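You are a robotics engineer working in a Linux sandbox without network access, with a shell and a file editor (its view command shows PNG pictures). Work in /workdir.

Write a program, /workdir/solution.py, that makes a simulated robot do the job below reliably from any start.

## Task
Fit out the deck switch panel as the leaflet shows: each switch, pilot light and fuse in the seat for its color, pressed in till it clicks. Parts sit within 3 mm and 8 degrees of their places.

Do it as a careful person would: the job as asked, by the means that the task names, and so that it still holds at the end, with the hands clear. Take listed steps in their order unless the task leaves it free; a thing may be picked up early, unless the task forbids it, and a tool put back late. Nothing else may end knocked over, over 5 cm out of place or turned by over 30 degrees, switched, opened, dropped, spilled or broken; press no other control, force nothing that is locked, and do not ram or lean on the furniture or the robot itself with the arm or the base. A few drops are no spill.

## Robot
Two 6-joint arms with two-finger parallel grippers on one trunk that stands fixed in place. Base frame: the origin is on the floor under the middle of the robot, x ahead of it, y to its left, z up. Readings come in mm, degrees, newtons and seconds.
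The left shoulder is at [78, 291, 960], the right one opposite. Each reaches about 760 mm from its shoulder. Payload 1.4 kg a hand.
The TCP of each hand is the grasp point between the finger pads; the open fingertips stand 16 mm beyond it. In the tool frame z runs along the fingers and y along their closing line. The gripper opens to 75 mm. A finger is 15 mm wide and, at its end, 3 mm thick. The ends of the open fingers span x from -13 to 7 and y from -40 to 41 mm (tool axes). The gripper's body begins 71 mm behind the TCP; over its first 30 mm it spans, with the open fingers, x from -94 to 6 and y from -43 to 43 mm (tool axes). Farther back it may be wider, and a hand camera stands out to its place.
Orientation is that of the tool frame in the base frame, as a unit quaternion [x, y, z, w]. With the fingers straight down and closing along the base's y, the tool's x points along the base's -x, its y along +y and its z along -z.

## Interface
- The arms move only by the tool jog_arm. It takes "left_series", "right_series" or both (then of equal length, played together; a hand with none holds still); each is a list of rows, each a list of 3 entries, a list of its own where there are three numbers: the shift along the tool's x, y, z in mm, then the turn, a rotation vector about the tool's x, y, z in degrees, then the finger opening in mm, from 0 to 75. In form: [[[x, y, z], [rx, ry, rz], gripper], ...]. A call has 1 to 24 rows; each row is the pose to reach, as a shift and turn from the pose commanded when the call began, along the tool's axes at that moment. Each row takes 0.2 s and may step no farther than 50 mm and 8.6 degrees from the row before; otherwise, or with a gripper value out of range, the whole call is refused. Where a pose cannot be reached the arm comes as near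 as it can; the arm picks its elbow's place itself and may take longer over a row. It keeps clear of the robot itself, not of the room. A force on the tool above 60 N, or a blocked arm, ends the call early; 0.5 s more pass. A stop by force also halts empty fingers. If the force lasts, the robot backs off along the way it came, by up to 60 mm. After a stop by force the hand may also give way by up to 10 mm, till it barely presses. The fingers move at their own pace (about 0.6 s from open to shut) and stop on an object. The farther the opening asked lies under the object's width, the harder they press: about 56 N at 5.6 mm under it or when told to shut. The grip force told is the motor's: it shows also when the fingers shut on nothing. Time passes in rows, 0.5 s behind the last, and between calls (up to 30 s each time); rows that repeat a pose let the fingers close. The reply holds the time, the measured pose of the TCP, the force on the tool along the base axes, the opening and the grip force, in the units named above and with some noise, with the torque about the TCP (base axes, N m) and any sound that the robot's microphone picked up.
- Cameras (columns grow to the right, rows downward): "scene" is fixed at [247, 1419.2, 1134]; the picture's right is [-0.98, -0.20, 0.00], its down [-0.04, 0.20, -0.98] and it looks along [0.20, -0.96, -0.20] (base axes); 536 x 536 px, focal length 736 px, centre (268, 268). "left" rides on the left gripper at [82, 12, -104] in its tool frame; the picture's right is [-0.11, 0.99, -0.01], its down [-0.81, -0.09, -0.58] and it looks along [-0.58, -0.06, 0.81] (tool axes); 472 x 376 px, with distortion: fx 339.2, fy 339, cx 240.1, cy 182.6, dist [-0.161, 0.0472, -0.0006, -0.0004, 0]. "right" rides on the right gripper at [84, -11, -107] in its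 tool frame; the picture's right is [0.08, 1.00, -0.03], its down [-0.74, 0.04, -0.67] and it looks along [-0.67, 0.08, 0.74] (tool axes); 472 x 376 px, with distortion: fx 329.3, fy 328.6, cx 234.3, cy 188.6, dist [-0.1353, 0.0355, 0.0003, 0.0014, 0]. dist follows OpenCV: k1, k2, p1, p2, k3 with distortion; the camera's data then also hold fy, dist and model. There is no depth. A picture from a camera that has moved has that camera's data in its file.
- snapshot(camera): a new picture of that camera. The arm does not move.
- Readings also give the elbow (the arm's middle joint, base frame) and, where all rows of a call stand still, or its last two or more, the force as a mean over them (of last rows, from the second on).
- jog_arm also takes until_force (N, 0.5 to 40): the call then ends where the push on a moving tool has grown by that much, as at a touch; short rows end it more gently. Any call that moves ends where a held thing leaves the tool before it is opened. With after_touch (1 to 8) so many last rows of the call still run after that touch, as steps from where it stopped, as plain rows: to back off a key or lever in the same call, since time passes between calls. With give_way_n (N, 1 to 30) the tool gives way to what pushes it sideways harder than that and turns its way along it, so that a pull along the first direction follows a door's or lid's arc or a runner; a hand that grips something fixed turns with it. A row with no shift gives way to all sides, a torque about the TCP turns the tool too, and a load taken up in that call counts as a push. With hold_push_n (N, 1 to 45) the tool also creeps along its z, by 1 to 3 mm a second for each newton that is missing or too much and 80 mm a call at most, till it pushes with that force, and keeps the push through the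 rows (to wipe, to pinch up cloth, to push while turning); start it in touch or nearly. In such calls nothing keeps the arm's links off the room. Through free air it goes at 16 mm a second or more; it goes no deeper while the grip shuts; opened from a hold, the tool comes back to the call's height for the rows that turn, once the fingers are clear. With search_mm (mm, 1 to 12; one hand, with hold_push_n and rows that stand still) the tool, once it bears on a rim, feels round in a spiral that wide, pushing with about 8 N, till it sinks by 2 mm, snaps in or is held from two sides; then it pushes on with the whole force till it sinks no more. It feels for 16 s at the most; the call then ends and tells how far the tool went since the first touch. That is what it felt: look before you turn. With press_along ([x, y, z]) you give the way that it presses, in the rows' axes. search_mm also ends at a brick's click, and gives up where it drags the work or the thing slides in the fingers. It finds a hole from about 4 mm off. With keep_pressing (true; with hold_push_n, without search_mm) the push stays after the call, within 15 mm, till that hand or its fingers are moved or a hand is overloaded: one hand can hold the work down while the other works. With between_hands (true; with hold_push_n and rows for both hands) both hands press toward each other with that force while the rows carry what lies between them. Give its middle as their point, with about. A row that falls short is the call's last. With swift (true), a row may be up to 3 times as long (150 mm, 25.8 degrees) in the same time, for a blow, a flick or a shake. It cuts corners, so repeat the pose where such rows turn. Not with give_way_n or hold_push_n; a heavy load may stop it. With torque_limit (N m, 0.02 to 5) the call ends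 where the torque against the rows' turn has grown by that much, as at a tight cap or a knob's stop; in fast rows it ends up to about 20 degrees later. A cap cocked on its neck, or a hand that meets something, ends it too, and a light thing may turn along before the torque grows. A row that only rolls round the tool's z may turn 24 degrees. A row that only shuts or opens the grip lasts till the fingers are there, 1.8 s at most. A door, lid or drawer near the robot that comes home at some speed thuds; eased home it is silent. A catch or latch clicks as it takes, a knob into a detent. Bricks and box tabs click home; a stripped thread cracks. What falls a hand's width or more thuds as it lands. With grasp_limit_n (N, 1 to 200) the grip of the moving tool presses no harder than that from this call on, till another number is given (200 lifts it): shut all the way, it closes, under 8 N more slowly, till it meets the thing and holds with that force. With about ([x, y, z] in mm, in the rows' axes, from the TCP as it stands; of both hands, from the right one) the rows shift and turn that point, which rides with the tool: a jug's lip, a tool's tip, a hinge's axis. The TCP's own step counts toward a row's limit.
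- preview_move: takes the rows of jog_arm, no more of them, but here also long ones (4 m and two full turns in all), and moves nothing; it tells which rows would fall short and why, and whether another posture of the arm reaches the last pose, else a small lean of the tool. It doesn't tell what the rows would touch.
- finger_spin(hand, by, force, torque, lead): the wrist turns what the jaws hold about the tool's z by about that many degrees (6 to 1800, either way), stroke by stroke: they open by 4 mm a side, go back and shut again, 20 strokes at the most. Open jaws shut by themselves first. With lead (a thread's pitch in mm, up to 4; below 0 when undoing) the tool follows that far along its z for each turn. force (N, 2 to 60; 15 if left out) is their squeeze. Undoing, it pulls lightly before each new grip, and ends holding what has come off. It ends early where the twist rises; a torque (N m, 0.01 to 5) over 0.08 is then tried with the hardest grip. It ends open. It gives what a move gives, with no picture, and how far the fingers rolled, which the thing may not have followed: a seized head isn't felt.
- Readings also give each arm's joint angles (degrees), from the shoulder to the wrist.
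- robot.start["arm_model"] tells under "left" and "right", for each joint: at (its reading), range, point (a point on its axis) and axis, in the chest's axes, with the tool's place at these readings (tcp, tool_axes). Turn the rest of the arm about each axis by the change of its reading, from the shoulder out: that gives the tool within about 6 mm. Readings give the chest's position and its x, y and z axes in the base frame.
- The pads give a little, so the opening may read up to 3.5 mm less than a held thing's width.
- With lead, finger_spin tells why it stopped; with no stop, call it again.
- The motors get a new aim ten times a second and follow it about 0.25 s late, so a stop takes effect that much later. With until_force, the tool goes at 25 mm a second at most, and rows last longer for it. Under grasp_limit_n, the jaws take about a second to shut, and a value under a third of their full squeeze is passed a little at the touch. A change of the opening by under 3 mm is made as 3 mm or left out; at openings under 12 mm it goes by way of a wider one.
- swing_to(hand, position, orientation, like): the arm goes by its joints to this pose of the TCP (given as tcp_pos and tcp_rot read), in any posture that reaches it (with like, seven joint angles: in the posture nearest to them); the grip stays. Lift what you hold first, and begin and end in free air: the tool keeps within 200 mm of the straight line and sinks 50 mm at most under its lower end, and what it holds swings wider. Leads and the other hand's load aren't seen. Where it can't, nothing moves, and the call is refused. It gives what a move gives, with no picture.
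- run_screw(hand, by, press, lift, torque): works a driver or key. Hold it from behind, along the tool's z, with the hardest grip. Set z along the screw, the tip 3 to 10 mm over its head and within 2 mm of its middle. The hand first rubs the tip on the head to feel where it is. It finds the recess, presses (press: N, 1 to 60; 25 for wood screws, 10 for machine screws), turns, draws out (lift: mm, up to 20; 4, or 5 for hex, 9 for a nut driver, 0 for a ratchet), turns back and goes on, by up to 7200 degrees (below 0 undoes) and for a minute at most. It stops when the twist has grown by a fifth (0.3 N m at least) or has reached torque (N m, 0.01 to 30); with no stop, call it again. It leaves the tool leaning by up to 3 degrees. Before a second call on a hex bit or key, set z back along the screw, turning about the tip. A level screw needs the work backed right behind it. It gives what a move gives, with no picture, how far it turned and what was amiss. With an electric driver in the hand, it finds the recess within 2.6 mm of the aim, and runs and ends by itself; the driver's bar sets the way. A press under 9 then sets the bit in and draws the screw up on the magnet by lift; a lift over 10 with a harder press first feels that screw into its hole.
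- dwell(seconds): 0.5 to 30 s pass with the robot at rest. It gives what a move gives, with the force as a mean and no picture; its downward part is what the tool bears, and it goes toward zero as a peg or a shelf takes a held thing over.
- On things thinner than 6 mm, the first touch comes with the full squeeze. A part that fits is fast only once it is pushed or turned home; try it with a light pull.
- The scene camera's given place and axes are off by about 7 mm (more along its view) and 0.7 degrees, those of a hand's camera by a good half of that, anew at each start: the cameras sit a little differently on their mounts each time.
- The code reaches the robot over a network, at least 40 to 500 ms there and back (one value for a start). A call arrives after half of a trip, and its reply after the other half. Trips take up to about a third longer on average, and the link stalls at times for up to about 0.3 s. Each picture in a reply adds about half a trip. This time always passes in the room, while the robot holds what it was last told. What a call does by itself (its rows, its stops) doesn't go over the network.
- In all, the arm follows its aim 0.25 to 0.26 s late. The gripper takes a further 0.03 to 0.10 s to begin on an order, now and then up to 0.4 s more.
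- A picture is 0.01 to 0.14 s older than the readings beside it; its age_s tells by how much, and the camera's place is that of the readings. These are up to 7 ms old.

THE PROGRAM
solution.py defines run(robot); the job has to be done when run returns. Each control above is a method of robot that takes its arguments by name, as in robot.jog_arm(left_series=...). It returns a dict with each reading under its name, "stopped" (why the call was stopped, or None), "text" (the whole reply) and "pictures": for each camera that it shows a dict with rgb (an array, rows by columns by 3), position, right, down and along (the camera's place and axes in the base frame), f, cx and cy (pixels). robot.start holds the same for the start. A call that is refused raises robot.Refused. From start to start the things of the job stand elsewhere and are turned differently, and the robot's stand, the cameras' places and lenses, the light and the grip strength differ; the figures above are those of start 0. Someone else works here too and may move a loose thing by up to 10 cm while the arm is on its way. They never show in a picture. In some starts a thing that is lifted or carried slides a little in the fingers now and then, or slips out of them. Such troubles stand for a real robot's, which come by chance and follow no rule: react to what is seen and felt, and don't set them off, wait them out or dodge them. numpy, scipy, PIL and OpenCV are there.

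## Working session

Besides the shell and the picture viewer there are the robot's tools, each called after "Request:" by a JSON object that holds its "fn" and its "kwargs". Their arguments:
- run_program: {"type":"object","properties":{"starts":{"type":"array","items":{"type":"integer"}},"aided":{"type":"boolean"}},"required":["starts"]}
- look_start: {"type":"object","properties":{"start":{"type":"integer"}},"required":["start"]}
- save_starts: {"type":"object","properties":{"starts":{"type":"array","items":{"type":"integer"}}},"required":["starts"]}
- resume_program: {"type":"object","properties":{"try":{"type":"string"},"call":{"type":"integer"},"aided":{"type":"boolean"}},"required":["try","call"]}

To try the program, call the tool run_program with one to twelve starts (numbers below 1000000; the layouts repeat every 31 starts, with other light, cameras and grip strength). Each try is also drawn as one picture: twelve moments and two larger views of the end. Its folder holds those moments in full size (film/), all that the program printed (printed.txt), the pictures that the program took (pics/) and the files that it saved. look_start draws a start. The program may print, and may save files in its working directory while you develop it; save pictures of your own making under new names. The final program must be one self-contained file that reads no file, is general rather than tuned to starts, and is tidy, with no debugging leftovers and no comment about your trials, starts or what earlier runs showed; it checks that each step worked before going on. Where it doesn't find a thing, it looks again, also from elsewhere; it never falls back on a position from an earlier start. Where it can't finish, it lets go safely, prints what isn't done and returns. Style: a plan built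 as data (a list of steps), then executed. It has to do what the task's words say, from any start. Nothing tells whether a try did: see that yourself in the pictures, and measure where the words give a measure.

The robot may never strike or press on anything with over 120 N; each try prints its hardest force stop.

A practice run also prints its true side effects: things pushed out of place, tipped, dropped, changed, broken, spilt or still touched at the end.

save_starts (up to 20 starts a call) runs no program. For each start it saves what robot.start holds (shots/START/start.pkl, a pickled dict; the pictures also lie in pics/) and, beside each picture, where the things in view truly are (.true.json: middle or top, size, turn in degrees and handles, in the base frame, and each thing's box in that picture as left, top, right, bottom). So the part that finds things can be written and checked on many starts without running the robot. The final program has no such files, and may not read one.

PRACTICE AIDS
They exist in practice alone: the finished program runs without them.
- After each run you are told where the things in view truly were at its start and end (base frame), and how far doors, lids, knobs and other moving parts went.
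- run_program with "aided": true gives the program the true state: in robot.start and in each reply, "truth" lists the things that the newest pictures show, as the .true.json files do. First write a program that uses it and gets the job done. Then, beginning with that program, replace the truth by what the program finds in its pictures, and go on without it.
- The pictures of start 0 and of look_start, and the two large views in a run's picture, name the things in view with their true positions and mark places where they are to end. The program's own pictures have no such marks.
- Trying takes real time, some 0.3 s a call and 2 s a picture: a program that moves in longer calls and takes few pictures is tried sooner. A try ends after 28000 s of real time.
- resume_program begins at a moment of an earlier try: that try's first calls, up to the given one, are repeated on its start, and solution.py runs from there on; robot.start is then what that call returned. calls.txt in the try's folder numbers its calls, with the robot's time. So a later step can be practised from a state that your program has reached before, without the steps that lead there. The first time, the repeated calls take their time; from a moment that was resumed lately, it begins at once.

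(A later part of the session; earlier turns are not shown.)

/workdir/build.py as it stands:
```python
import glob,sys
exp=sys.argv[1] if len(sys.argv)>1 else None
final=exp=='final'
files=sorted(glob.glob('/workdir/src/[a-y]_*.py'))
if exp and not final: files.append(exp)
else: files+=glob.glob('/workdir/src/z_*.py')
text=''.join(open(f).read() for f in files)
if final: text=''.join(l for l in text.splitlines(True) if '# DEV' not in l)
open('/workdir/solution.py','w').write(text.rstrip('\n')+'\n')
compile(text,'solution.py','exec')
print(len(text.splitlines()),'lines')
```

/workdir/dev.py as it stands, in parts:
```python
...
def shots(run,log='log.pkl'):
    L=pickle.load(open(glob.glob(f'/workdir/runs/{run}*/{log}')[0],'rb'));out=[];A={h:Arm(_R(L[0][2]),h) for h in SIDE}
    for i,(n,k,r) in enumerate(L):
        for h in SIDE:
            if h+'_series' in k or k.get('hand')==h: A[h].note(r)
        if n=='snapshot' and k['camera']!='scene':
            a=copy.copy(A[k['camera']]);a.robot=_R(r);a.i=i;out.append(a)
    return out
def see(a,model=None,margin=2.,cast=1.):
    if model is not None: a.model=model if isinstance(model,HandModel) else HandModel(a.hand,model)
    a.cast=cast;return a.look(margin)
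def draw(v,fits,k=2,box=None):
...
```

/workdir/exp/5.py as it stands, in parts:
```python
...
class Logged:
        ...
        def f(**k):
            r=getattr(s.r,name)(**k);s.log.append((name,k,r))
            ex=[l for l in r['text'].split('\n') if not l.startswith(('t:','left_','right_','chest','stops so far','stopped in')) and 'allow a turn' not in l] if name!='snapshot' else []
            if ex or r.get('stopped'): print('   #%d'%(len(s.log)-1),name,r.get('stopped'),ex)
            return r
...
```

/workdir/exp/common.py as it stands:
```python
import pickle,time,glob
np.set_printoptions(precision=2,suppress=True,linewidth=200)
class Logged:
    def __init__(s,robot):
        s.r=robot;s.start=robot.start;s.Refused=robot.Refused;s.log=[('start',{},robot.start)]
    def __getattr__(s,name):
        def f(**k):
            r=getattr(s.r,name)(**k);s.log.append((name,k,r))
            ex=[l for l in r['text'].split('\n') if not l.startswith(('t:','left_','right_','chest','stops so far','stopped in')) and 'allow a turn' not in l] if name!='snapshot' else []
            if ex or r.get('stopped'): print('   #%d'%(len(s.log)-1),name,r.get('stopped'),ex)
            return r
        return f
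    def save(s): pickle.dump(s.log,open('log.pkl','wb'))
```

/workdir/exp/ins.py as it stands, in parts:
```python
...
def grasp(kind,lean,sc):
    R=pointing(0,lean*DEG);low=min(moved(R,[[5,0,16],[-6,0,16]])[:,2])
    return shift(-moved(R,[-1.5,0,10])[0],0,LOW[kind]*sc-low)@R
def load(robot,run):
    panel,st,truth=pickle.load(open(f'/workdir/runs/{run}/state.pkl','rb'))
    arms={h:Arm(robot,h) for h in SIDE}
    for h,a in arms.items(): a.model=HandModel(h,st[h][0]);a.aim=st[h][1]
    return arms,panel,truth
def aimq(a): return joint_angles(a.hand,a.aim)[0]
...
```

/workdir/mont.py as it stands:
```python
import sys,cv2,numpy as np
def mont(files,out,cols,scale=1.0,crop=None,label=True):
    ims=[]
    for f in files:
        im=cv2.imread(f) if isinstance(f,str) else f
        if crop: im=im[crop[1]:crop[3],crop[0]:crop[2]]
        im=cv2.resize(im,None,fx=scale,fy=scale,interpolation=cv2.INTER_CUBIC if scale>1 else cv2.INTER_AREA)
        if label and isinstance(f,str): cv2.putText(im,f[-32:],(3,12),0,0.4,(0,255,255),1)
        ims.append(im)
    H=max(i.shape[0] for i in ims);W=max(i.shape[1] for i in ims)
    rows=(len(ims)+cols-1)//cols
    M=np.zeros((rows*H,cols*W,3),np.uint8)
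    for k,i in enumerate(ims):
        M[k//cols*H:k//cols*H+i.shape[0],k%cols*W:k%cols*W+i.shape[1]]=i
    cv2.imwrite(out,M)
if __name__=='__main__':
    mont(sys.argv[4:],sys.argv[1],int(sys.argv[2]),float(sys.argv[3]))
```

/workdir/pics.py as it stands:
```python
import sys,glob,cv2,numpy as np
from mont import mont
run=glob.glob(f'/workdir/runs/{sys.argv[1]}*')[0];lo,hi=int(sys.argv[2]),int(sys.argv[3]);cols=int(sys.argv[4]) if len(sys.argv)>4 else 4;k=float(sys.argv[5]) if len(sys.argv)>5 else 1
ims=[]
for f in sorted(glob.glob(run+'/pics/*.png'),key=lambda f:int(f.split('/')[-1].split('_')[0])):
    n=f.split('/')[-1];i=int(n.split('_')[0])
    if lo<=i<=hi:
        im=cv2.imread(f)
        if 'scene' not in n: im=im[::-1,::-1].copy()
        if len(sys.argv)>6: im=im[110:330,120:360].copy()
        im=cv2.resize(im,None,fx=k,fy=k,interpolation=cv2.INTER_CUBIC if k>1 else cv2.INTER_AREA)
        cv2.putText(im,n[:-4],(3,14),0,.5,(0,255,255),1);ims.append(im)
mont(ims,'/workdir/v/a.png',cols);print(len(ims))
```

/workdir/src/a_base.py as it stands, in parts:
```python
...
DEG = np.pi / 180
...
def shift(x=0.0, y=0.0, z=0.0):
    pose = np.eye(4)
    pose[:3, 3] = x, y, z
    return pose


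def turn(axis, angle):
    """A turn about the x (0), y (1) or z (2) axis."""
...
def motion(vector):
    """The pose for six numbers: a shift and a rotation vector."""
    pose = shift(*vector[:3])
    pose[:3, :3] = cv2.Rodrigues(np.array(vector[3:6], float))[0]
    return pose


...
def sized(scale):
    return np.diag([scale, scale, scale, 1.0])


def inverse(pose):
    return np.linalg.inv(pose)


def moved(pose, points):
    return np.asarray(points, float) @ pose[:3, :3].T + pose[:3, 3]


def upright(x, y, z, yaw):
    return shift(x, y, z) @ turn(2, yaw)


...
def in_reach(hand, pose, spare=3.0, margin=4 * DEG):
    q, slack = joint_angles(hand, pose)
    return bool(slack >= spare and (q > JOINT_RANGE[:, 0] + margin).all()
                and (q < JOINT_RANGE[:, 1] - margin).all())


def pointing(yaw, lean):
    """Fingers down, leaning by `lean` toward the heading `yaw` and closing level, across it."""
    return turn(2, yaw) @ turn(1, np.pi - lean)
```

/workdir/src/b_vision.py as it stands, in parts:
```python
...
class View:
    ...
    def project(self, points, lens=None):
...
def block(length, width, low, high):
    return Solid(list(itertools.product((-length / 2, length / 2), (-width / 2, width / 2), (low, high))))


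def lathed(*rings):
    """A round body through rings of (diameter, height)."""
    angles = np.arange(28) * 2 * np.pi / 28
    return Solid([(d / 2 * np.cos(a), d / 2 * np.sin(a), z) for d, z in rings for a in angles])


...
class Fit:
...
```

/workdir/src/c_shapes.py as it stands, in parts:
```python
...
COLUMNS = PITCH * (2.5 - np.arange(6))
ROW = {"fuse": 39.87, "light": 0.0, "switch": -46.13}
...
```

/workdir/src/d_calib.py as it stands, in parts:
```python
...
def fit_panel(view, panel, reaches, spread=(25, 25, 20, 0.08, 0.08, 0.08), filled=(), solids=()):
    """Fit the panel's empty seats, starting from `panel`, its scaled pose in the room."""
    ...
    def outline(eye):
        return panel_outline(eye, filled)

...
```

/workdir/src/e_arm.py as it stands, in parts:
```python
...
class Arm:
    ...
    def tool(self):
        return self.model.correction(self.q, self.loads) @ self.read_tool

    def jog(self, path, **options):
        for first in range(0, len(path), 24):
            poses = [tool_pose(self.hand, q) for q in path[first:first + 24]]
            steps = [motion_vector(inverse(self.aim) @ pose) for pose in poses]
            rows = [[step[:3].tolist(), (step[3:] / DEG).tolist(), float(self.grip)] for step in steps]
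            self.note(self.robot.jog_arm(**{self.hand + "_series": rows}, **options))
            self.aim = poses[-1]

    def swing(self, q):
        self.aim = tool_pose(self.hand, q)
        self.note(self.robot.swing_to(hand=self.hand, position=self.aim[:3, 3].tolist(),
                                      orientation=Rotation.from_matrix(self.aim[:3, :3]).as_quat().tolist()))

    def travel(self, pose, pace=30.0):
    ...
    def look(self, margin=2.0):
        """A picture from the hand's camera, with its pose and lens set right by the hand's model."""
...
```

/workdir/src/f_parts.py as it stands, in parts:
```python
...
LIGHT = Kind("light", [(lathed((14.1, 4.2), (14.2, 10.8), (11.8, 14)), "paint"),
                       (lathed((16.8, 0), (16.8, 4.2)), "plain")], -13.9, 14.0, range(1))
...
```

```bash
cd /workdir && head -c 5200 runs/016*/printed.txt
```

```text
  spot 0.9101954569466455 [ 490.39 -203.14  757.71] 36.00000000000001
  fit 0.91 78 [ 0.86 -0.31 -0.68] [-0.04  0.01 -5.9 ] sd [0.93 0.22 0.69]
  fit 0.87 78 [ 0.55  0.03 -0.13] [-0.05  0.01  0.02] sd [0.64 0.14 0.39]
  fit 0.86 78 [-0.07  0.36  0.01] [-0.01  0.   -0.04] sd [0.55 0.13 0.2 ]
at part [ 0.72 -0.34  0.01] [-0.34 -0.46  0.24] F [ 0.9 -0.6 -0.5] w 41.9 0.0 # 10
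  fit 0.95 78 [ 0.25 -0.32  0.42] [-0.01  0.    0.  ] sd [0.46 0.13 0.18]
shut [ 0.69 -0.25 -0.01] [-0.45 -0.53  0.39] F [ 1.3  0.  -0.7] w 26.9 50.9 # 12
  fit 0.85 40 [0.05 0.23 0.29] [ 0.1   0.11 -0.15] sd [0.49 0.24 0.2 ]
  fit 0.93 40 [0.11 0.01 0.09] [-0.41  0.22  0.01] sd [0.52 0.21 0.23]
in hand [-0.51  0.49  0.4 ] [ 0.13  0.86 -0.53]
  panel 0.98 127 [-0.94  0.23 -1.88] [-0.13  0.01  0.01]
  panel 1.00 129 [-1.3   0.2  -1.56] [-0.17  0.02 -0.  ]
hover [-0.13 -0.02 15.78] [-0.24  0.09  0.33] F [-3.3 -2.1 -0.7] w 26.9 51.3 # 21
down 8 [-0.85 -0.08  8.39] [ 0.12 -0.15 -0.02] F [0.8 1.7 2.7] w 26.9 50.7 # 23
down 4 [-0.58  0.01  8.49] [ 0.11 -0.17  0.  ] F [-2.8 -0.4  1.7] w 26.9 51.4 # 24
down 3 [-0.48 -0.04  8.47] [ 0.05 -0.11 -0.01] F [-4.  -1.2  1.9] w 26.9 50.8 # 25
down 1 [-0.88 -0.24  7.49] [ 0.05 -0.1  -0.02] F [-1.4  0.8  1.3] w 26.9 51.1 # 26
push 4 [-1.59  0.14  6.47] [0.13 0.12 0.09] F [-0.4 -0.3  3.4] w 26.9 51.3 # 28
push 8 [-2.33 -0.06  3.03] [0.05 0.44 0.01] F [-3.3 -2.4  6.5] w 26.9 51.7 # 29
relax [-0.75  0.07  4.56] [ 0.08  0.08 -0.17] F [-2.2 -0.2  2.8] w 26.9 50.9 # 31
[{'name': 'fuse', 'centre': [588.0, -56.0, 800.0], 'size': [28.0, 9.0, 33.0], 'yaw': 90.0, 'tilt': 0, 'foot_top_z': [784.0, 817.0]}]
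  spot 0.8415094339622642 [ 454.2  -389.14  757.71] -1.1959278451235437e-17
  fit 0.95 40 [-0.43  0.26 -0.05] [-0.  0. -0.] sd [1.39 0.18 1.2 ]
  fit 0.95 40 [-0.12 -0.12  0.18] [-0.  0.  0.] sd [1.11 0.17 0.84]
  fit 0.90 40 [-0.06  0.65 -0.55] [-0.01  0.01 -0.  ] sd [1.04 0.19 0.57]
at part [-0.05 -0.01 -0.04] [-0.07 -0.11  0.08] F [ 0.4  0.5 -0.8] w 29.8 0.1 # 50
  fit 0.82 40 [-0.26 -0.33  0.42] [-0.   -0.01 -0.  ] sd [0.99 0.18 0.52]
shut [ 0.19  0.15 -0.28] [-0.08 -0.12  0.06] F [0.5 0.7 0.6] w 12.6 50.8 # 52
  fit 0.93 14 [ 0.01 -0.47  0.06] [ 0.07 -0.04 -0.  ] sd [0.99 0.55 0.55]
  fit 0.93 14 [0.19 0.14 0.13] [-0.11  0.49  0.  ] sd [1.   0.52 0.54]
in hand [ 0.01 -0.48  0.46] [ 0.04  0.57 -0.06]
  panel 0.99 317 [-1.07 -0.35 -1.39] [-0.17  0.05  0.06]
  panel 0.97 300 [-1.43  0.33 -1.21] [-0.07  0.08  0.13]
hover [ 0.08 -0.21 16.38] [ 0.19 -0.04 -0.38] F [-1.1 -0.6  0.4] w 12.6 51.1 # 61
down 9 [ 0.8   0.01 13.97] [ 0.06 -0.38 -0.17] F [-0.1  0.   5.2] w 12.6 50.7 # 63
down 5 [ 2.63 -0.09 14.12] [ 0.   -0.79 -0.06] F [0.2 0.1 6. ] w 12.6 50.5 # 64
down 3 [ 3.76 -0.03 13.84] [ 0.02 -1.43 -0.04] F [ 1.5 -0.2  6.4] w 12.6 50.5 # 65
down 1 [ 4.36  0.05 13.95] [ 0.04 -1.37 -0.03] F [-0.6  0.5  1. ] w 12.6 51.3 # 66
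push 4 [ 3.71 -0.02 13.72] [-0.   -0.91  0.03] F [0.  0.8 3.4] w 12.6 51.0 # 68
push 8 [ 2.84  0.18 12.89] [ 0.05 -0.75  0.08] F [ 0.7 -0.1  7.9] w 12.6 50.9 # 69
relax [ 4.97 -0.02 13.71] [ 0.02 -1.3  -0.08] F [-0.8 -0.8  2.6] w 12.6 50.6 # 71
[{'name': 'fuse', 'centre': [588.0, -56.0, 800.0], 'size': [28.0, 9.0, 33.0], 'yaw': 90.0, 'tilt': 0, 'foot_top_z': [784.0, 817.0]}, {'name': 'pilot light', 'centre': [558.0, -51.0, 801.0], 'size': [16.0, 16.0, 27.0], 'yaw': 3.0, 'tilt': 0, 'foot_top_z': [787.0, 814.0]}]
  spot 0.8337730870712401 [492.62 363.82 757.61] 156.0
  fit 0.88 164 [ 0.21  0.58 -0.89] [ 0.06  0.05 -0.63] sd [0.59 0.1  0.79]
  fit 0.88 164 [-0.02  0.07 -0.07] [0.05 0.07 0.08] sd [0.37 0.08 0.47]
  fit 0.94 165 [-0.12  0.39  0.1 ] [-0.06  0.11 -0.1 ] sd [0.33 0.07 0.33]
at part [0.1  0.28 0.35] [ 0.48 -0.23 -0.03] F [ 1.2 -0.1 -0.2] w 38.1 0.1 # 88
  fit 0.97 166 [-0.01  0.52  0.19] [-0.    0.07  0.1 ] sd [0.28 0.07 0.28]
shut [-0.87 -0.75 -0.18] [ 0.37 -0.08 -0.14] F [-0.8  0.2  0.2] w 22.6 50.9 # 90
  fit 0.98 100 [-0.2  -1.12 -0.13] [0.14 0.38 0.22] sd [0.29 0.16 0.29]
  fit 1.00 109 [-0.13  0.37 -0.18] [ 0.16  0.06 -0.19] sd [0.29 0.12 0.29]
in hand [ 0.53  0.01 -0.13] [-0.08  0.52  0.17]
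  panel 0.98 352 [-0.72 -0.27 -0.47] [ 0.09 -0.08 -0.  ]
  panel 0.99 319 [-0.8  -0.62 -0.77] [-0.04  0.   -0.05]
hover [-0.27  0.12 20.03] [ 0.16 -0.06 -0.23] F [0.5 0.1 0.3] w 22.6 50.9 # 107
down 13 [ 0.63 -0.08 14.91] [-0.18 -0.26  0.02] F [0.5 0.  0.4] w 22.6 51.3 # 109
down 9 [0.57 0.22 9.03] [ 0.15 -0.32 -0.02] F [-3.1  2.5  0.3] w 22.6 50.4 # 110
down 3 [0.88 0.01 1.83] [ 0.04 -0.26  0.02] F [0.  0.7 0.5] w 22.6 50.8 # 111
down 1 [0.65 0.11 1.93] [ 0.07 -0.21  0.02] F [-1.3  0.8 -0.6] w 22.6 51.0 # 112
push 4 [0.48 0.5  0.33] [ 0.19 -0.13  0.04] F [-0.2  0.8  3.1] w 22.6 50.9 # 114
push 8 [ 0.03  0.79 -0.8 ] [ 0.27 -0.02  0.05] F [ 0.9 -0.4  7.5] w 22.6 51.3 # 115
   #116 jog_arm None ['heard: snap']
push 12 [-0.74  1.15 -2.96] [0.36 0.18 0.04] F [ 1.4 -0.3  8.2] w 22.6 51.0 # 116
push 16 [-1.33  1.5  -3.88] [0.45 0.33 0.03] F [ 0.9 -1.7 15.9] w 22.6 51.1 # 117
push 20 [-2.31  1.65 -5.22] [0.51 0.64 0.03] F [-0.5 -0.6 18.7] w 22.6 51.0 # 118
push 25 [-4.42  2.74 -8.15] [0.73 1.08 0.02] F [ 1.5 -1.5 22.2] w 22.6 51.2 # 119
push 30 [ -5.7    3.3  -12.06] [0.92 1.5  0.01] F [ 3.6 -1.6 27.7] w 2
```

```bash
cd /workdir && ls runs/016*/pics | grep png | tr '\n' ' '; python pics.py 016 165 240 5 1.25 c
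```

```text
147_right.png 149_right.png 151_right.png 157_right.png 159_right.png 161_right.png 164_right.png 167_right.png 169_right.png 174_right.png 177_right.png 182_right.png 188_right.png 191_right.png 193_right.png 200_right.png 202_right.png 204_right.png 208_right.png 210_right.png 212_right.png 217_right.png 220_right.png 225_right.png 231_left.png 233_left.png 236_left.png 241_left.png 243_left.png 245_left.png 248_left.png 250_left.png 261_left.png 266_left.png 276_left.png 280_left.png 20
```

View /workdir/v/a.png

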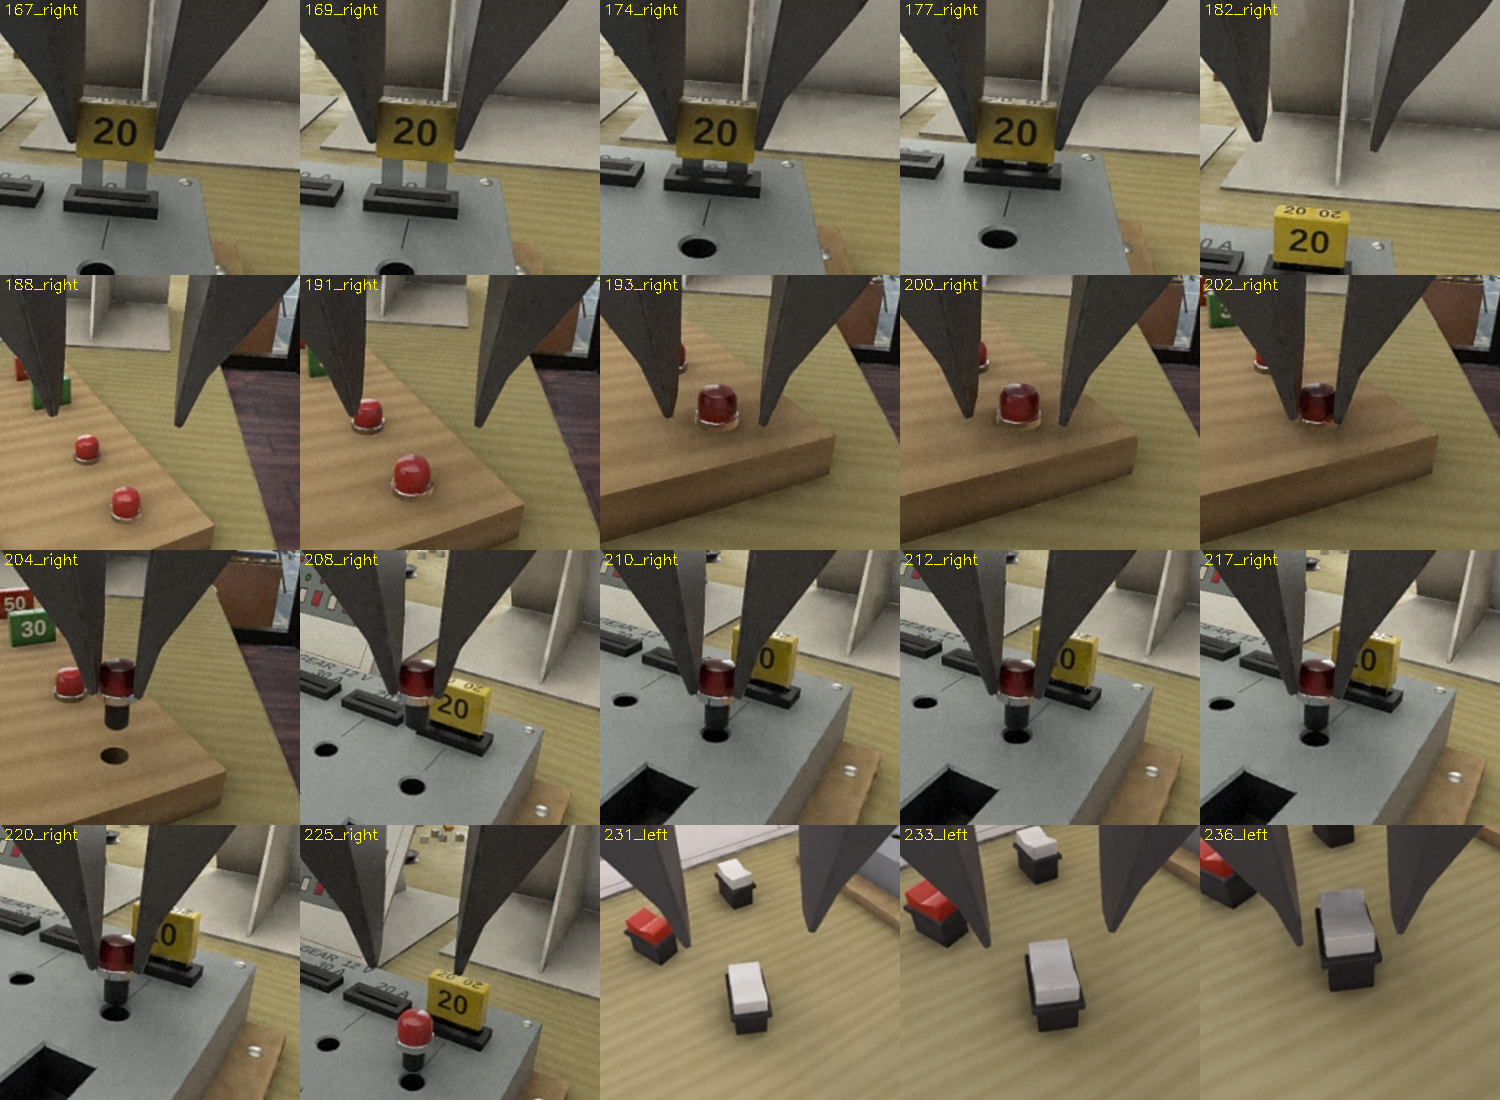

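```bash
cd /workdir && cat > t20.py <<'E'
exec(open('dev.py').read());exec(open('exp/ins.py').read())
panel,st,_=pickle.load(open('runs/014_start5/state.pkl','rb'));sc=panel[4]
A=shots('016');print([a.i for a in A]);ims=[]
G=inverse(motion([.01,-.48,.46,0,.01,0]))@grasp('light',25,sc)
def wire(v,solid,pose):
    rows=solid.outline(inverse(pose)[:3,3],.7);f=Fit(0,pose);f.debug=(rows,0,np.ones(len(rows),bool),0);return f
for k in (15,16,17,19,20,21):
    a=A[k];v=see(a,st[a.hand][0]);B=inverse(v.pose);X=B@a.tool@inverse(G)@sized(sc)
    F=[wire(v,s,X) for s in [b for b,_ in LIGHT.bodies]+[lathed((9.6,0),(9.6,-13.9))]]
    if k>18: F.append(fit_panel(v,upright(*panel[:4])@sized(sc),(4,2,2),(1.5,1.5,1.5,.004,.004,.004)))
    ims.append(draw(v,F,5,(*v.project(X[:3,3]),90,100)))
mont(ims,'v/a.png',3)
E
python t20.py
```

```text
[2, 4, 6, 11, 13, 15, 18, 20, 22, 27, 30, 34, 40, 42, 44, 51, 53, 55, 58, 60, 62, 67, 70, 74, 80, 82, 84, 89, 91, 93, 96, 98, 108, 113, 122, 126]
```

View /workdir/v/a.png

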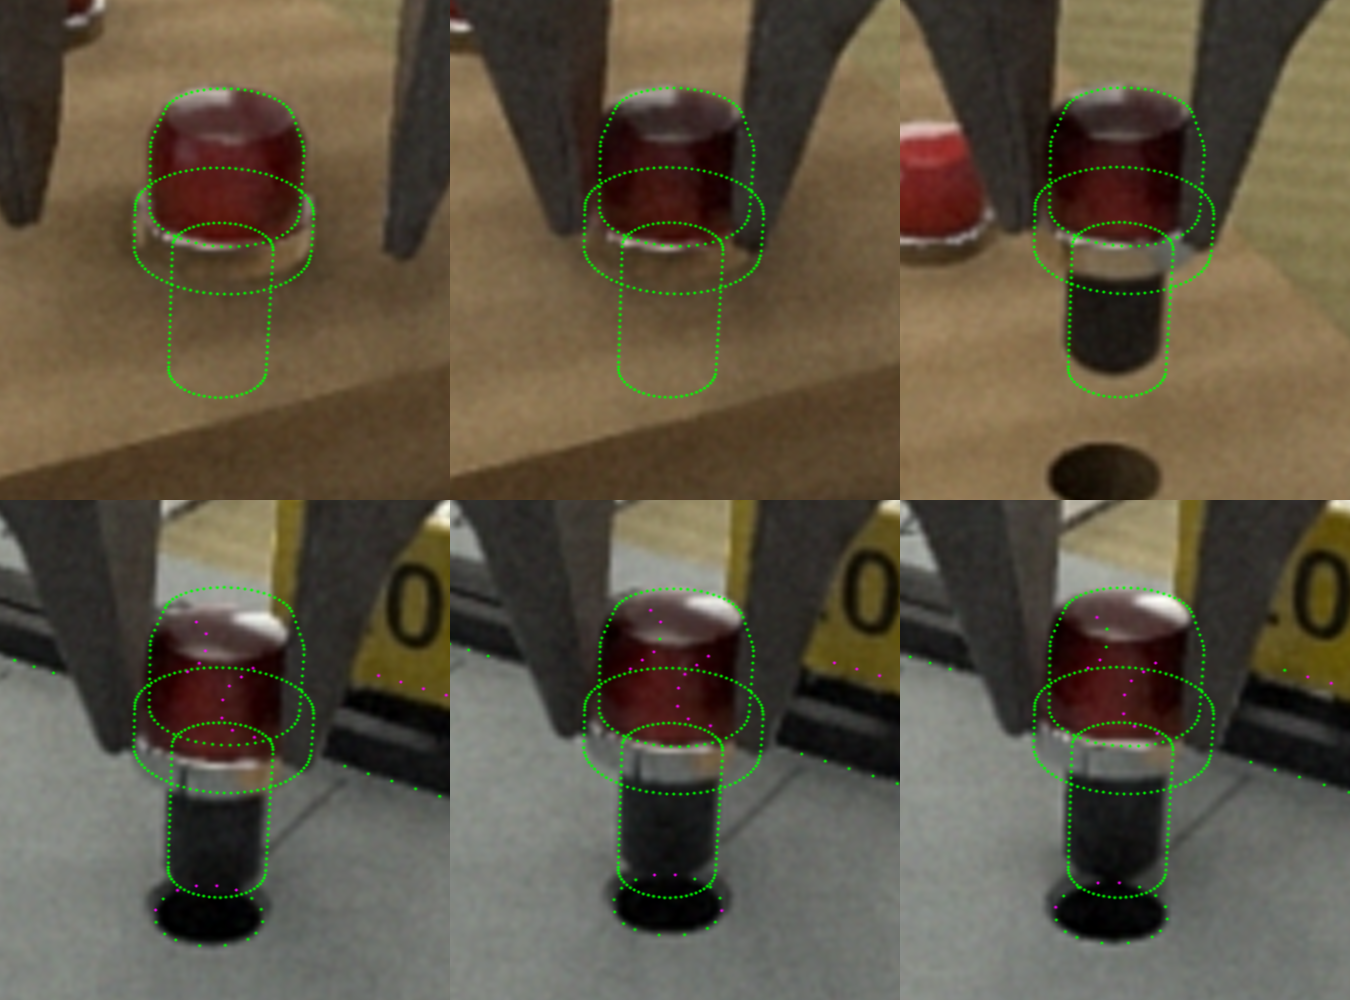

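```bash
cd /workdir && cat > exp/m6.py <<'E'
def run(robot):
    robot=Logged(robot)
    try:
        arms,panel,truth=load(robot,'014_start5');sc=panel[4];P=upright(*panel[:4]);a=arms['right'];a.swing(a.q)
        L=P@shift(8,COLUMNS[5]*sc+5,0)
        a.travel(L@shift(-50,0,100)@pointing(0,10*DEG))
        for x,z,yaw,lean in((-35,70,20,8),(-10,60,20,15),(10,55,10,25),(20,55,0,35),(-30,50,0,25),(-45,18,0,35),(-45,18,25,38),(-45,18,45,42),(-45,18,65,48),(-45,50,65,40),(0,55,45,35),(15,58,25,42),(-30,60,25,15)):
            T=L@turn(2,yaw*DEG)@shift(x,0,z)@pointing(0,lean*DEG)
            if in_reach('right',T): a.travel(T);a.jog([aimq(a)]*2);a.look()
            else: print('no',x,z,yaw,lean)
    finally:
        robot.save()
E
cat exp/common.py exp/cal.py exp/ins.py exp/m6.py > exp/6.py; python build.py exp/6.py
```

```text
933 lines
```

Request:
{"fn": "resume_program", "kwargs": {"try": "016_start5", "call": 130}}

```text
start 5: the program ran to its end; ended at 294 s after 35 calls; force stops 0; side effects: none; picture: runs/017_start5/film.png
truly, at the start (base frame, mm): rocker switch middle [335.0, 312.0, 760.0], turned 57.0 degrees; pilot light middle [423.0, -326.0, 762.0], turned -153.0 degrees; fuse middle [539.0, -176.0, 766.0], turned -60.0 degrees; rocker switch middle [353.0, 151.0, 760.0], turned 80.0 degrees; pilot light middle [387.0, -264.0, 762.0], turned 177.0 degrees; fuse middle [611.0, -299.0, 766.0], turned 120.0 degrees; rocker switch middle [497.0, 363.0, 760.0], turned -115.0 degrees; pilot light middle [432.0, -238.0, 762.0], turned 0.0 degrees; fuse middle [530.0, -264.0, 766.0], turned -60.0 degrees; rocker switch middle [584.0, 391.0, 760.0], turned -68.0 degrees; pilot light middle [504.0, -361.0, 762.0], turned -34.0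 degrees; fuse middle [566.0, -325.0, 766.0], turned 120.0 degrees; pilot light middle [468.0, -299.0, 762.0], turned -17.0 degrees; fuse middle [494.0, -202.0, 766.0], turned 120.0 degrees; rocker switch middle [596.0, 468.0, 760.0], turned -117.0 degrees; pilot light middle [458.0, -387.0, 762.0], turned -22.0 degrees
truly, at the end (base frame, mm): rocker switch middle [335.0, 312.0, 760.0], turned 57.0 degrees; pilot light middle [423.0, -326.0, 762.0], turned -153.0 degrees; fuse middle [539.0, -176.0, 766.0], turned -60.0 degrees; rocker switch middle [353.0, 151.0, 760.0], turned 80.0 degrees; fuse middle [611.0, -299.0, 766.0], turned 120.0 degrees; rocker switch middle [497.0, 363.0, 760.0], turned -115.0 degrees; fuse middle [530.0, -264.0, 766.0], turned -60.0 degrees; rocker switch middle [584.0, 391.0, 760.0], turned -68.0 degrees; pilot light middle [504.0, -361.0, 762.0], turned -34.0 degrees; fuse middle [566.0, -325.0, 766.0], turned 120.0 degrees; rocker switch middle [606.0, 305.0, 760.0], turned -95.0 degrees; rocker switch middle [596.0, 468.0, 760.0], turned -117.0 degrees; pilot light middle [458.0, -387.0, 762.0], turned -22.0 degrees; fuse middle [575.0, -237.0, 766.0], turned 120.0 degrees; parts block middle [499.0, -282.0, 753.0], turned -60.0 degrees; davit block leaflet middle [835.0, -195.0, 884.0], turned 90.0 degrees
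no -35 70 20 8
no -10 60 20 15
```

```bash
cd /workdir && head -3 runs/016*/calls.txt; tail -2 runs/016*/calls.txt; python pics.py 017 0 1000 4 .8
```

```text
1 1.4 s swing_to
2 2.3 s swing_to
3 7.7 s jog_arm
246 409.4 s jog_arm
247 411.0 s jog_arm
12
```

View /workdir/v/a.png

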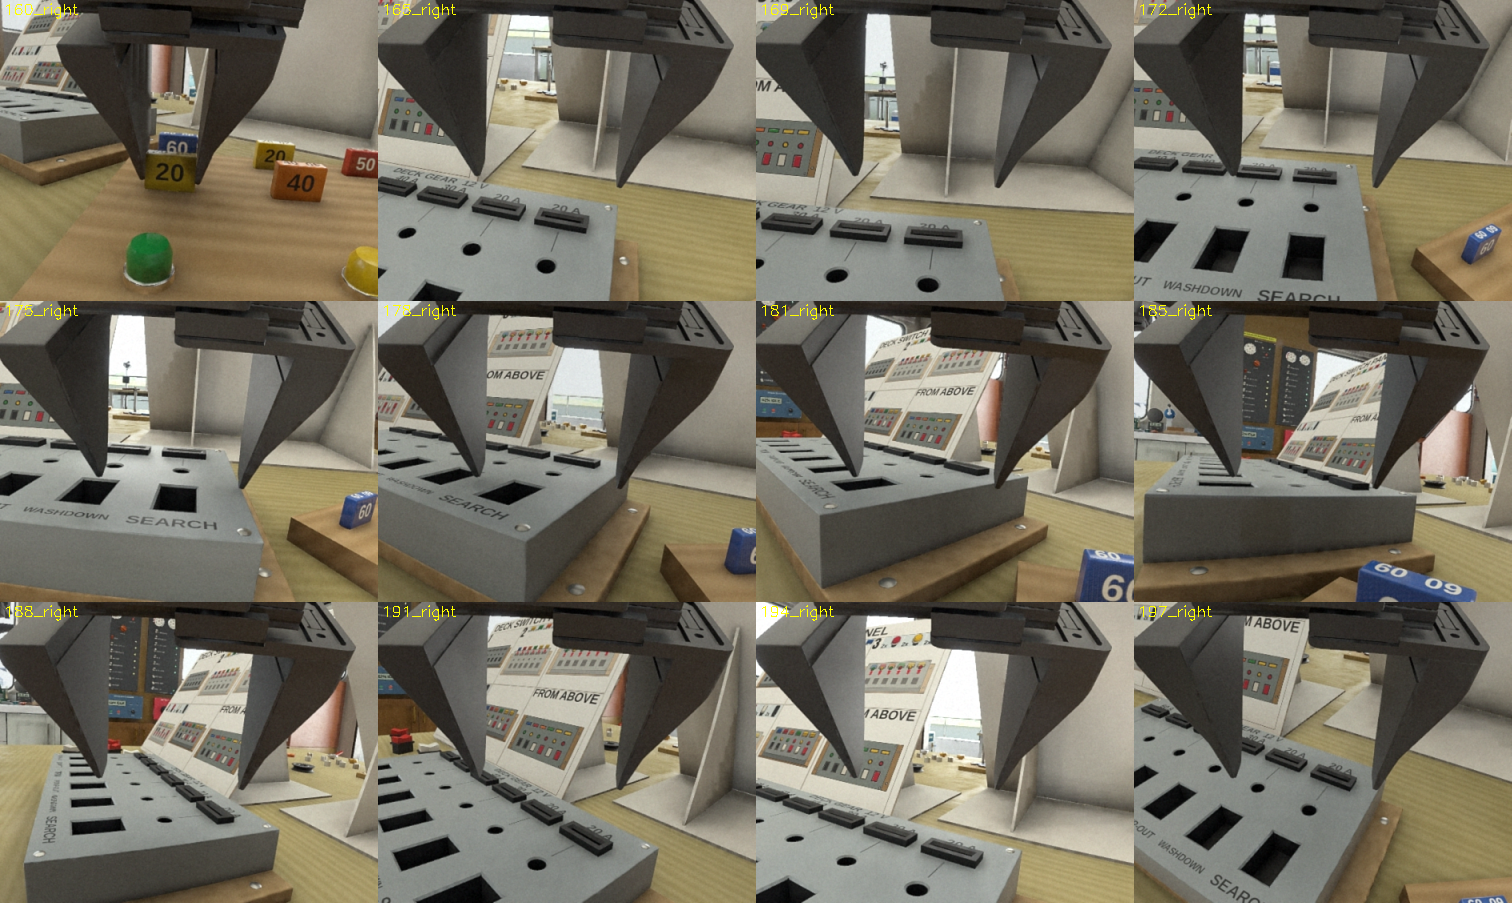

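Request:
{"fn": "resume_program", "kwargs": {"try": "016_start5", "call": 247}}

```text
start 5: the program ran to its end; ended at 452 s after 36 calls; force stops 0; side effects: none; picture: runs/018_start5/film.png
truly, at the start (base frame, mm): rocker switch middle [335.0, 312.0, 760.0], turned 57.0 degrees; pilot light middle [423.0, -326.0, 762.0], turned -153.0 degrees; fuse middle [539.0, -176.0, 766.0], turned -60.0 degrees; rocker switch middle [353.0, 151.0, 760.0], turned 80.0 degrees; pilot light middle [387.0, -264.0, 762.0], turned 177.0 degrees; fuse middle [611.0, -299.0, 766.0], turned 120.0 degrees; rocker switch middle [497.0, 363.0, 760.0], turned -115.0 degrees; pilot light middle [432.0, -238.0, 762.0], turned 0.0 degrees; fuse middle [530.0, -264.0, 766.0], turned -60.0 degrees; rocker switch middle [584.0, 391.0, 760.0], turned -68.0 degrees; pilot light middle [504.0, -361.0, 762.0], turned -34.0 degrees; fuse middle [566.0, -325.0, 766.0], turned 120.0 degrees; pilot light middle [468.0, -299.0, 762.0], turned -17.0 degrees; fuse middle [494.0, -202.0, 766.0], turned 120.0 degrees; rocker switch middle [596.0, 468.0, 760.0], turned -117.0 degrees; pilot light middle [458.0, -387.0, 762.0], turned -22.0 degrees
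truly, at the end (base frame, mm): rocker switch middle [335.0, 312.0, 760.0], turned 57.0 degrees; pilot light middle [423.0, -326.0, 762.0], turned -153.0 degrees; fuse middle [539.0, -176.0, 766.0], turned -60.0 degrees; rocker switch middle [353.0, 151.0, 760.0], turned 80.0 degrees; fuse middle [611.0, -299.0, 766.0], turned 120.0 degrees; rocker switch middle [506.0, 78.0, 795.0], turned -90.0 degrees; fuse middle [530.0, -264.0, 766.0], turned -60.0 degrees; rocker switch middle [584.0, 391.0, 760.0], turned -68.0 degrees; pilot light middle [504.0, -361.0, 762.0], turned -34.0 degrees; fuse middle [566.0, -325.0, 766.0], turned 120.0 degrees; rocker switch middle [606.0, 305.0, 760.0], turned -95.0 degrees; pilot light middle [468.0, -299.0, 762.0], turned -17.0 degrees; fuse middle [588.0, -55.0, 801.0], turned 90.0 degrees; rocker switch middle [596.0, 468.0, 760.0], turned -117.0 degrees; pilot light middle [558.0, -51.0, 801.0], turned 3.0 degrees; fuse middle [575.0, -237.0, 766.0], turned 120.0 degrees
no -35 70 20 8
no -10 60 20 15
```

```bash
cd /workdir && cat > t21.py <<'E'
exec(open('dev.py').read())
panel,st,_=pickle.load(open('runs/014_start5/state.pkl','rb'));sc=panel[4]
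ims=[];V=[]
sol=[(lathed((20,0),(20,30)),shift(8,COLUMNS[5]+5)),(block(12,32,0,32),shift(ROW['fuse'],COLUMNS[5])),(block(40,28,0,16),shift(ROW['switch'],COLUMNS[2]))]
for a in shots('018'):
    v=see(a,st[a.hand][0]);P=upright(*panel[:4])@sized(sc);B=inverse(v.pose)@P
    f=fit_panel(v,P,(6,4,2,2),(1.5,1.5,1.5,.004,.004,.004),[('fuse',5),('switch',2)],[(s,B@T,1) for s,T in sol]);print(f.share,f.seen,f.values[:3],f.values[3:]/DEG)
    V.append((v,f.pose));ims.append(draw(v,[],4,(*v.project(moved(f.pose,[8,COLUMNS[5]+5,14])),62,85)))
mont(ims,'v/a.png',6)
E
python t21.py
```

```text
0.6227544910179641 167 [-0.99 -5.32  3.05] [ 0.12 -0.15 -0.17]
0.48 125 [-0.89 -1.16  2.84] [ 0.08 -0.18 -0.14]
0.45348837209302323 172 [-1.01 -2.15  3.05] [ 0.08 -0.21 -0.19]
0.47674418604651164 172 [-0.98 -2.21  3.03] [ 0.08 -0.22 -0.2 ]
0.5869565217391305 184 [-1.19 -5.37  2.23] [ 0.05 -0.11 -0.25]
0.9217391304347826 230 [ 1.15 -7.54  1.06] [ 0.08 -0.43 -0.37]
0.8819188191881919 271 [ 1.76 -5.16 -0.28] [ 0.12 -0.5  -0.37]
0.8610169491525423 295 [ 2.71 -5.98  0.3 ] [ 0.09 -0.5  -0.57]
0.9327354260089686 223 [ 0.02 -5.72  3.21] [ 0.19 -0.4  -0.42]
0.9567307692307693 208 [ 0.33 -6.52  2.89] [ 0.07 -0.36 -0.49]
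0.9751552795031055 161 [-0.07 -6.1   4.16] [ 0.14 -0.31 -0.26]
```

View /workdir/v/a.png

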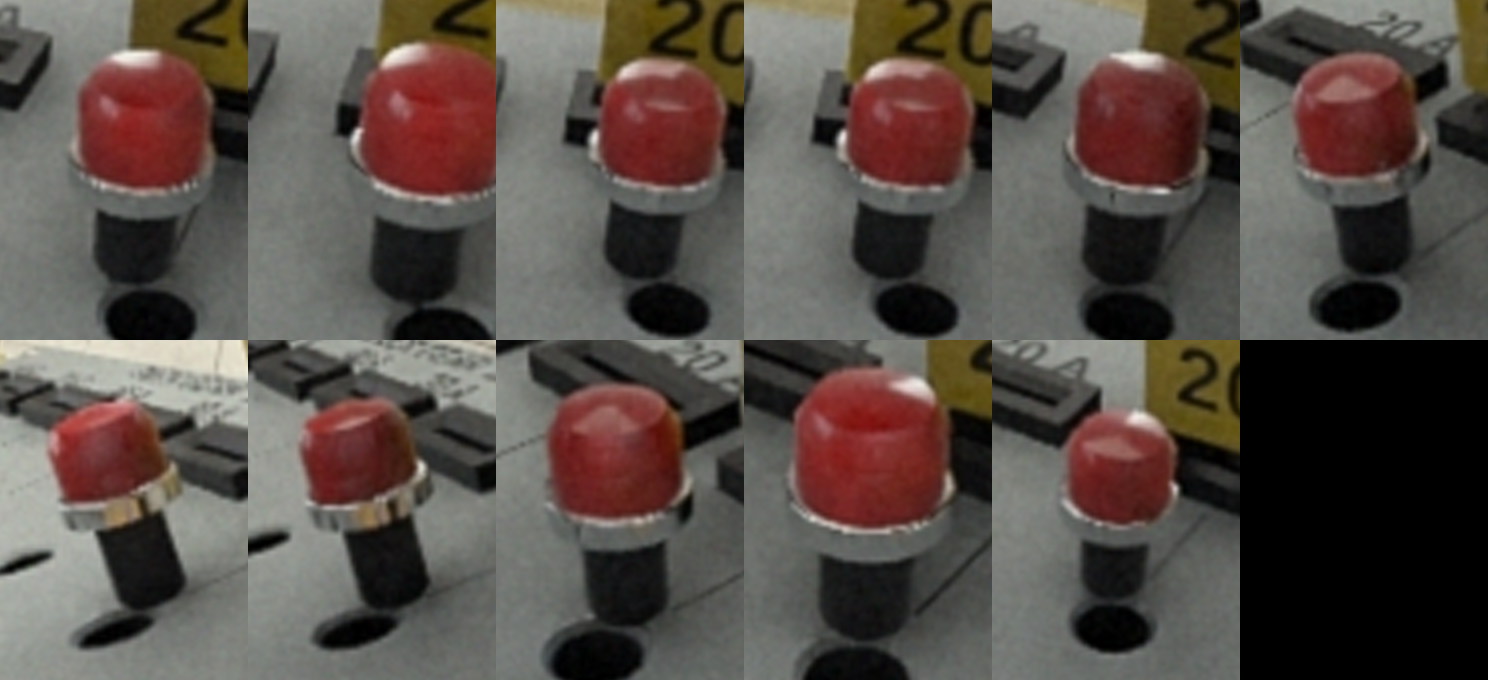

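```bash
cd /workdir && python pics.py 018 0 1000 4 .8; python - <<'E'
import pickle
for run in('017','018'):
  L=pickle.load(open(f'/workdir/runs/{run}_start5/log.pkl','rb'))
  for i,(n,k,r) in enumerate(L[:19]):
    if n!='snapshot': print(i,n,r['t'],r['right_tcp_pos'],r['right_contact_force'],r['right_joint angles'],r.get('stopped'))
    else: print(i,r['pictures']['right']['position'])
E
```

```text
11
0 start 255.8 [490.3, -205.2, 778.7] [1.3, -0.1, -0.2] [10.8, 34.4, 0.0, 111.9, 3.3, 81.1, -17.3] None
1 swing_to 256.7 [490.1, -205.4, 778.4] [0.7, 0.4, 0.3] [10.7, 34.5, 0.0, 111.9, 3.3, 81.1, -17.2] None
2 jog_arm 260.5 [496.4, -57.5, 883.4] [-1.0, 0.0, -0.5] [28.8, 69.4, 0.0, 17.0, 86.5, 96.3, 27.8] None
3 jog_arm 262.5 [571.8, -52.8, 843.9] [3.0, 1.7, 0.2] [27.1, 66.5, 0.0, 33.4, 57.1, 98.7, 15.4] None
4 jog_arm 263.4 [571.8, -52.8, 843.9] [2.9, 1.5, 1.6] [27.1, 66.5, 0.0, 33.4, 57.1, 98.7, 15.4] None
5 [453.7 -78.9 903.9]
6 jog_arm 265.3 [580.0, -49.4, 842.3] [2.9, 2.3, -0.1] [28.9, 57.1, 0.0, 54.6, 38.1, 107.2, 23.7] None
7 jog_arm 266.3 [579.9, -49.4, 842.0] [3.0, 1.6, 0.2] [29.0, 57.1, 0.0, 54.6, 38.1, 107.2, 23.7] None
8 [450.5 -56.  880.3]
9 jog_arm 268.0 [527.7, -52.0, 836.7] [-0.2, 0.3, -0.2] [30.0, 53.6, 0.0, 59.5, 46.3, 103.5, 27.2] None
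10 jog_arm 269.0 [526.5, -52.0, 836.5] [1.0, 0.0, -0.1] [30.1, 53.6, 0.0, 59.5, 46.6, 103.4, 27.2] None
11 [406.  -57.7 897.3]
12 jog_arm 270.7 [516.2, -50.4, 804.7] [2.7, 0.6, -0.2] [32.7, 46.4, 0.0, 83.5, 21.1, 109.5, 27.1] None
13 jog_arm 271.7 [516.2, -50.4, 804.7] [2.1, 0.8, -0.7] [32.7, 46.4, 0.0, 83.5, 21.1, 109.5, 27.1] None
14 [386.6 -56.7 842.6]
15 jog_arm 274.0 [521.5, -71.3, 802.5] [0.7, 1.6, 0.1] [27.1, 41.5, 0.0, 95.0, 6.9, 92.8, 1.4] None
16 jog_arm 275.0 [521.5, -71.3, 802.6] [2.5, -0.7, -1.2] [27.1, 41.5, 0.0, 95.0, 6.9, 92.8, 1.4] None
17 [ 405.  -131.8  835.1]
18 jog_arm 277.1 [529.6, -83.6, 800.1] [-1.0, -0.4, 1.1] [21.8, 41.6, 0.0, 96.7, 3.8, 76.0, -18.0] None
0 start 411.0 [278.5, -396.6, 957.1] [1.4, -0.1, 0.9] [-19.3, 3.6, 0.0, 106.5, 71.6, 91.4, -19.6] None
1 swing_to 411.8 [278.8, -396.6, 957.0] [0.6, 0.6, -0.1] [-19.2, 3.6, 0.0, 106.5, 71.6, 91.5, -19.5] None
2 jog_arm 417.2 [500.9, -68.4, 889.6] [-1.3, -0.7, 0.0] [27.5, 69.1, 0.0, 16.2, 87.3, 96.1, 26.5] None
3 jog_arm 418.6 [496.6, -57.6, 882.9] [0.5, -1.2, 0.8] [28.8, 70.4, 0.0, 15.2, 87.4, 96.4, 27.9] None
4 jog_arm 420.5 [561.6, -57.7, 831.0] [6.8, 3.8, 3.7] [27.2, 81.1, 0.0, 6.1, 74.7, 98.9, 15.4] None
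5 jog_arm 421.5 [557.1, -60.1, 823.1] [6.7, 5.0, 2.3] [27.2, 81.1, 0.0, 7.8, 74.7, 98.9, 15.4] None
6 [445.2 -82.7 895.9]
7 jog_arm 423.5 [571.5, -55.0, 826.1] [7.2, 5.5, 2.3] [28.7, 81.3, 0.0, 7.8, 71.5, 106.5, 23.2] None
8 jog_arm 424.5 [571.5, -55.0, 826.1] [7.4, 4.0, 2.6] [28.7, 81.3, 0.0, 7.8, 71.5, 106.5, 23.2] None
9 [450.3 -58.5 886.1]
10 jog_arm 426.2 [541.5, -51.9, 821.9] [8.4, 5.1, 2.2] [29.8, 81.3, 0.0, 7.8, 77.9, 105.0, 26.9] None
11 jog_arm 427.1 [541.5, -51.9, 821.9] [6.7, 5.7, 1.8] [29.8, 81.3, 0.0, 7.8, 77.9, 105.0, 26.9] None
12 [427.2 -50.9 894. ]
13 jog_arm 428.9 [541.5, -51.9, 821.9] [6.7, 5.5, 1.6] [29.8, 81.3, 0.0, 7.8, 77.9, 105.0, 26.9] None
14 jog_arm 429.8 [541.5, -51.9, 821.9] [7.4, 4.9, 2.2] [29.8, 81.3, 0.0, 7.8, 77.9, 105.0, 26.9] None
15 [427.2 -50.9 894. ]
16 jog_arm 432.3 [542.5, -53.6, 808.9] [9.2, 4.4, 5.5] [28.4, 82.6, 0.0, 7.7, 75.9, 96.8, 8.5] None
17 jog_arm 433.3 [542.5, -53.6, 808.9] [9.2, 6.2, 3.3] [28.4, 82.6, 0.0, 7.7, 75.9, 96.8, 8.5] None
18 [439.5 -89.9 888.7]
```

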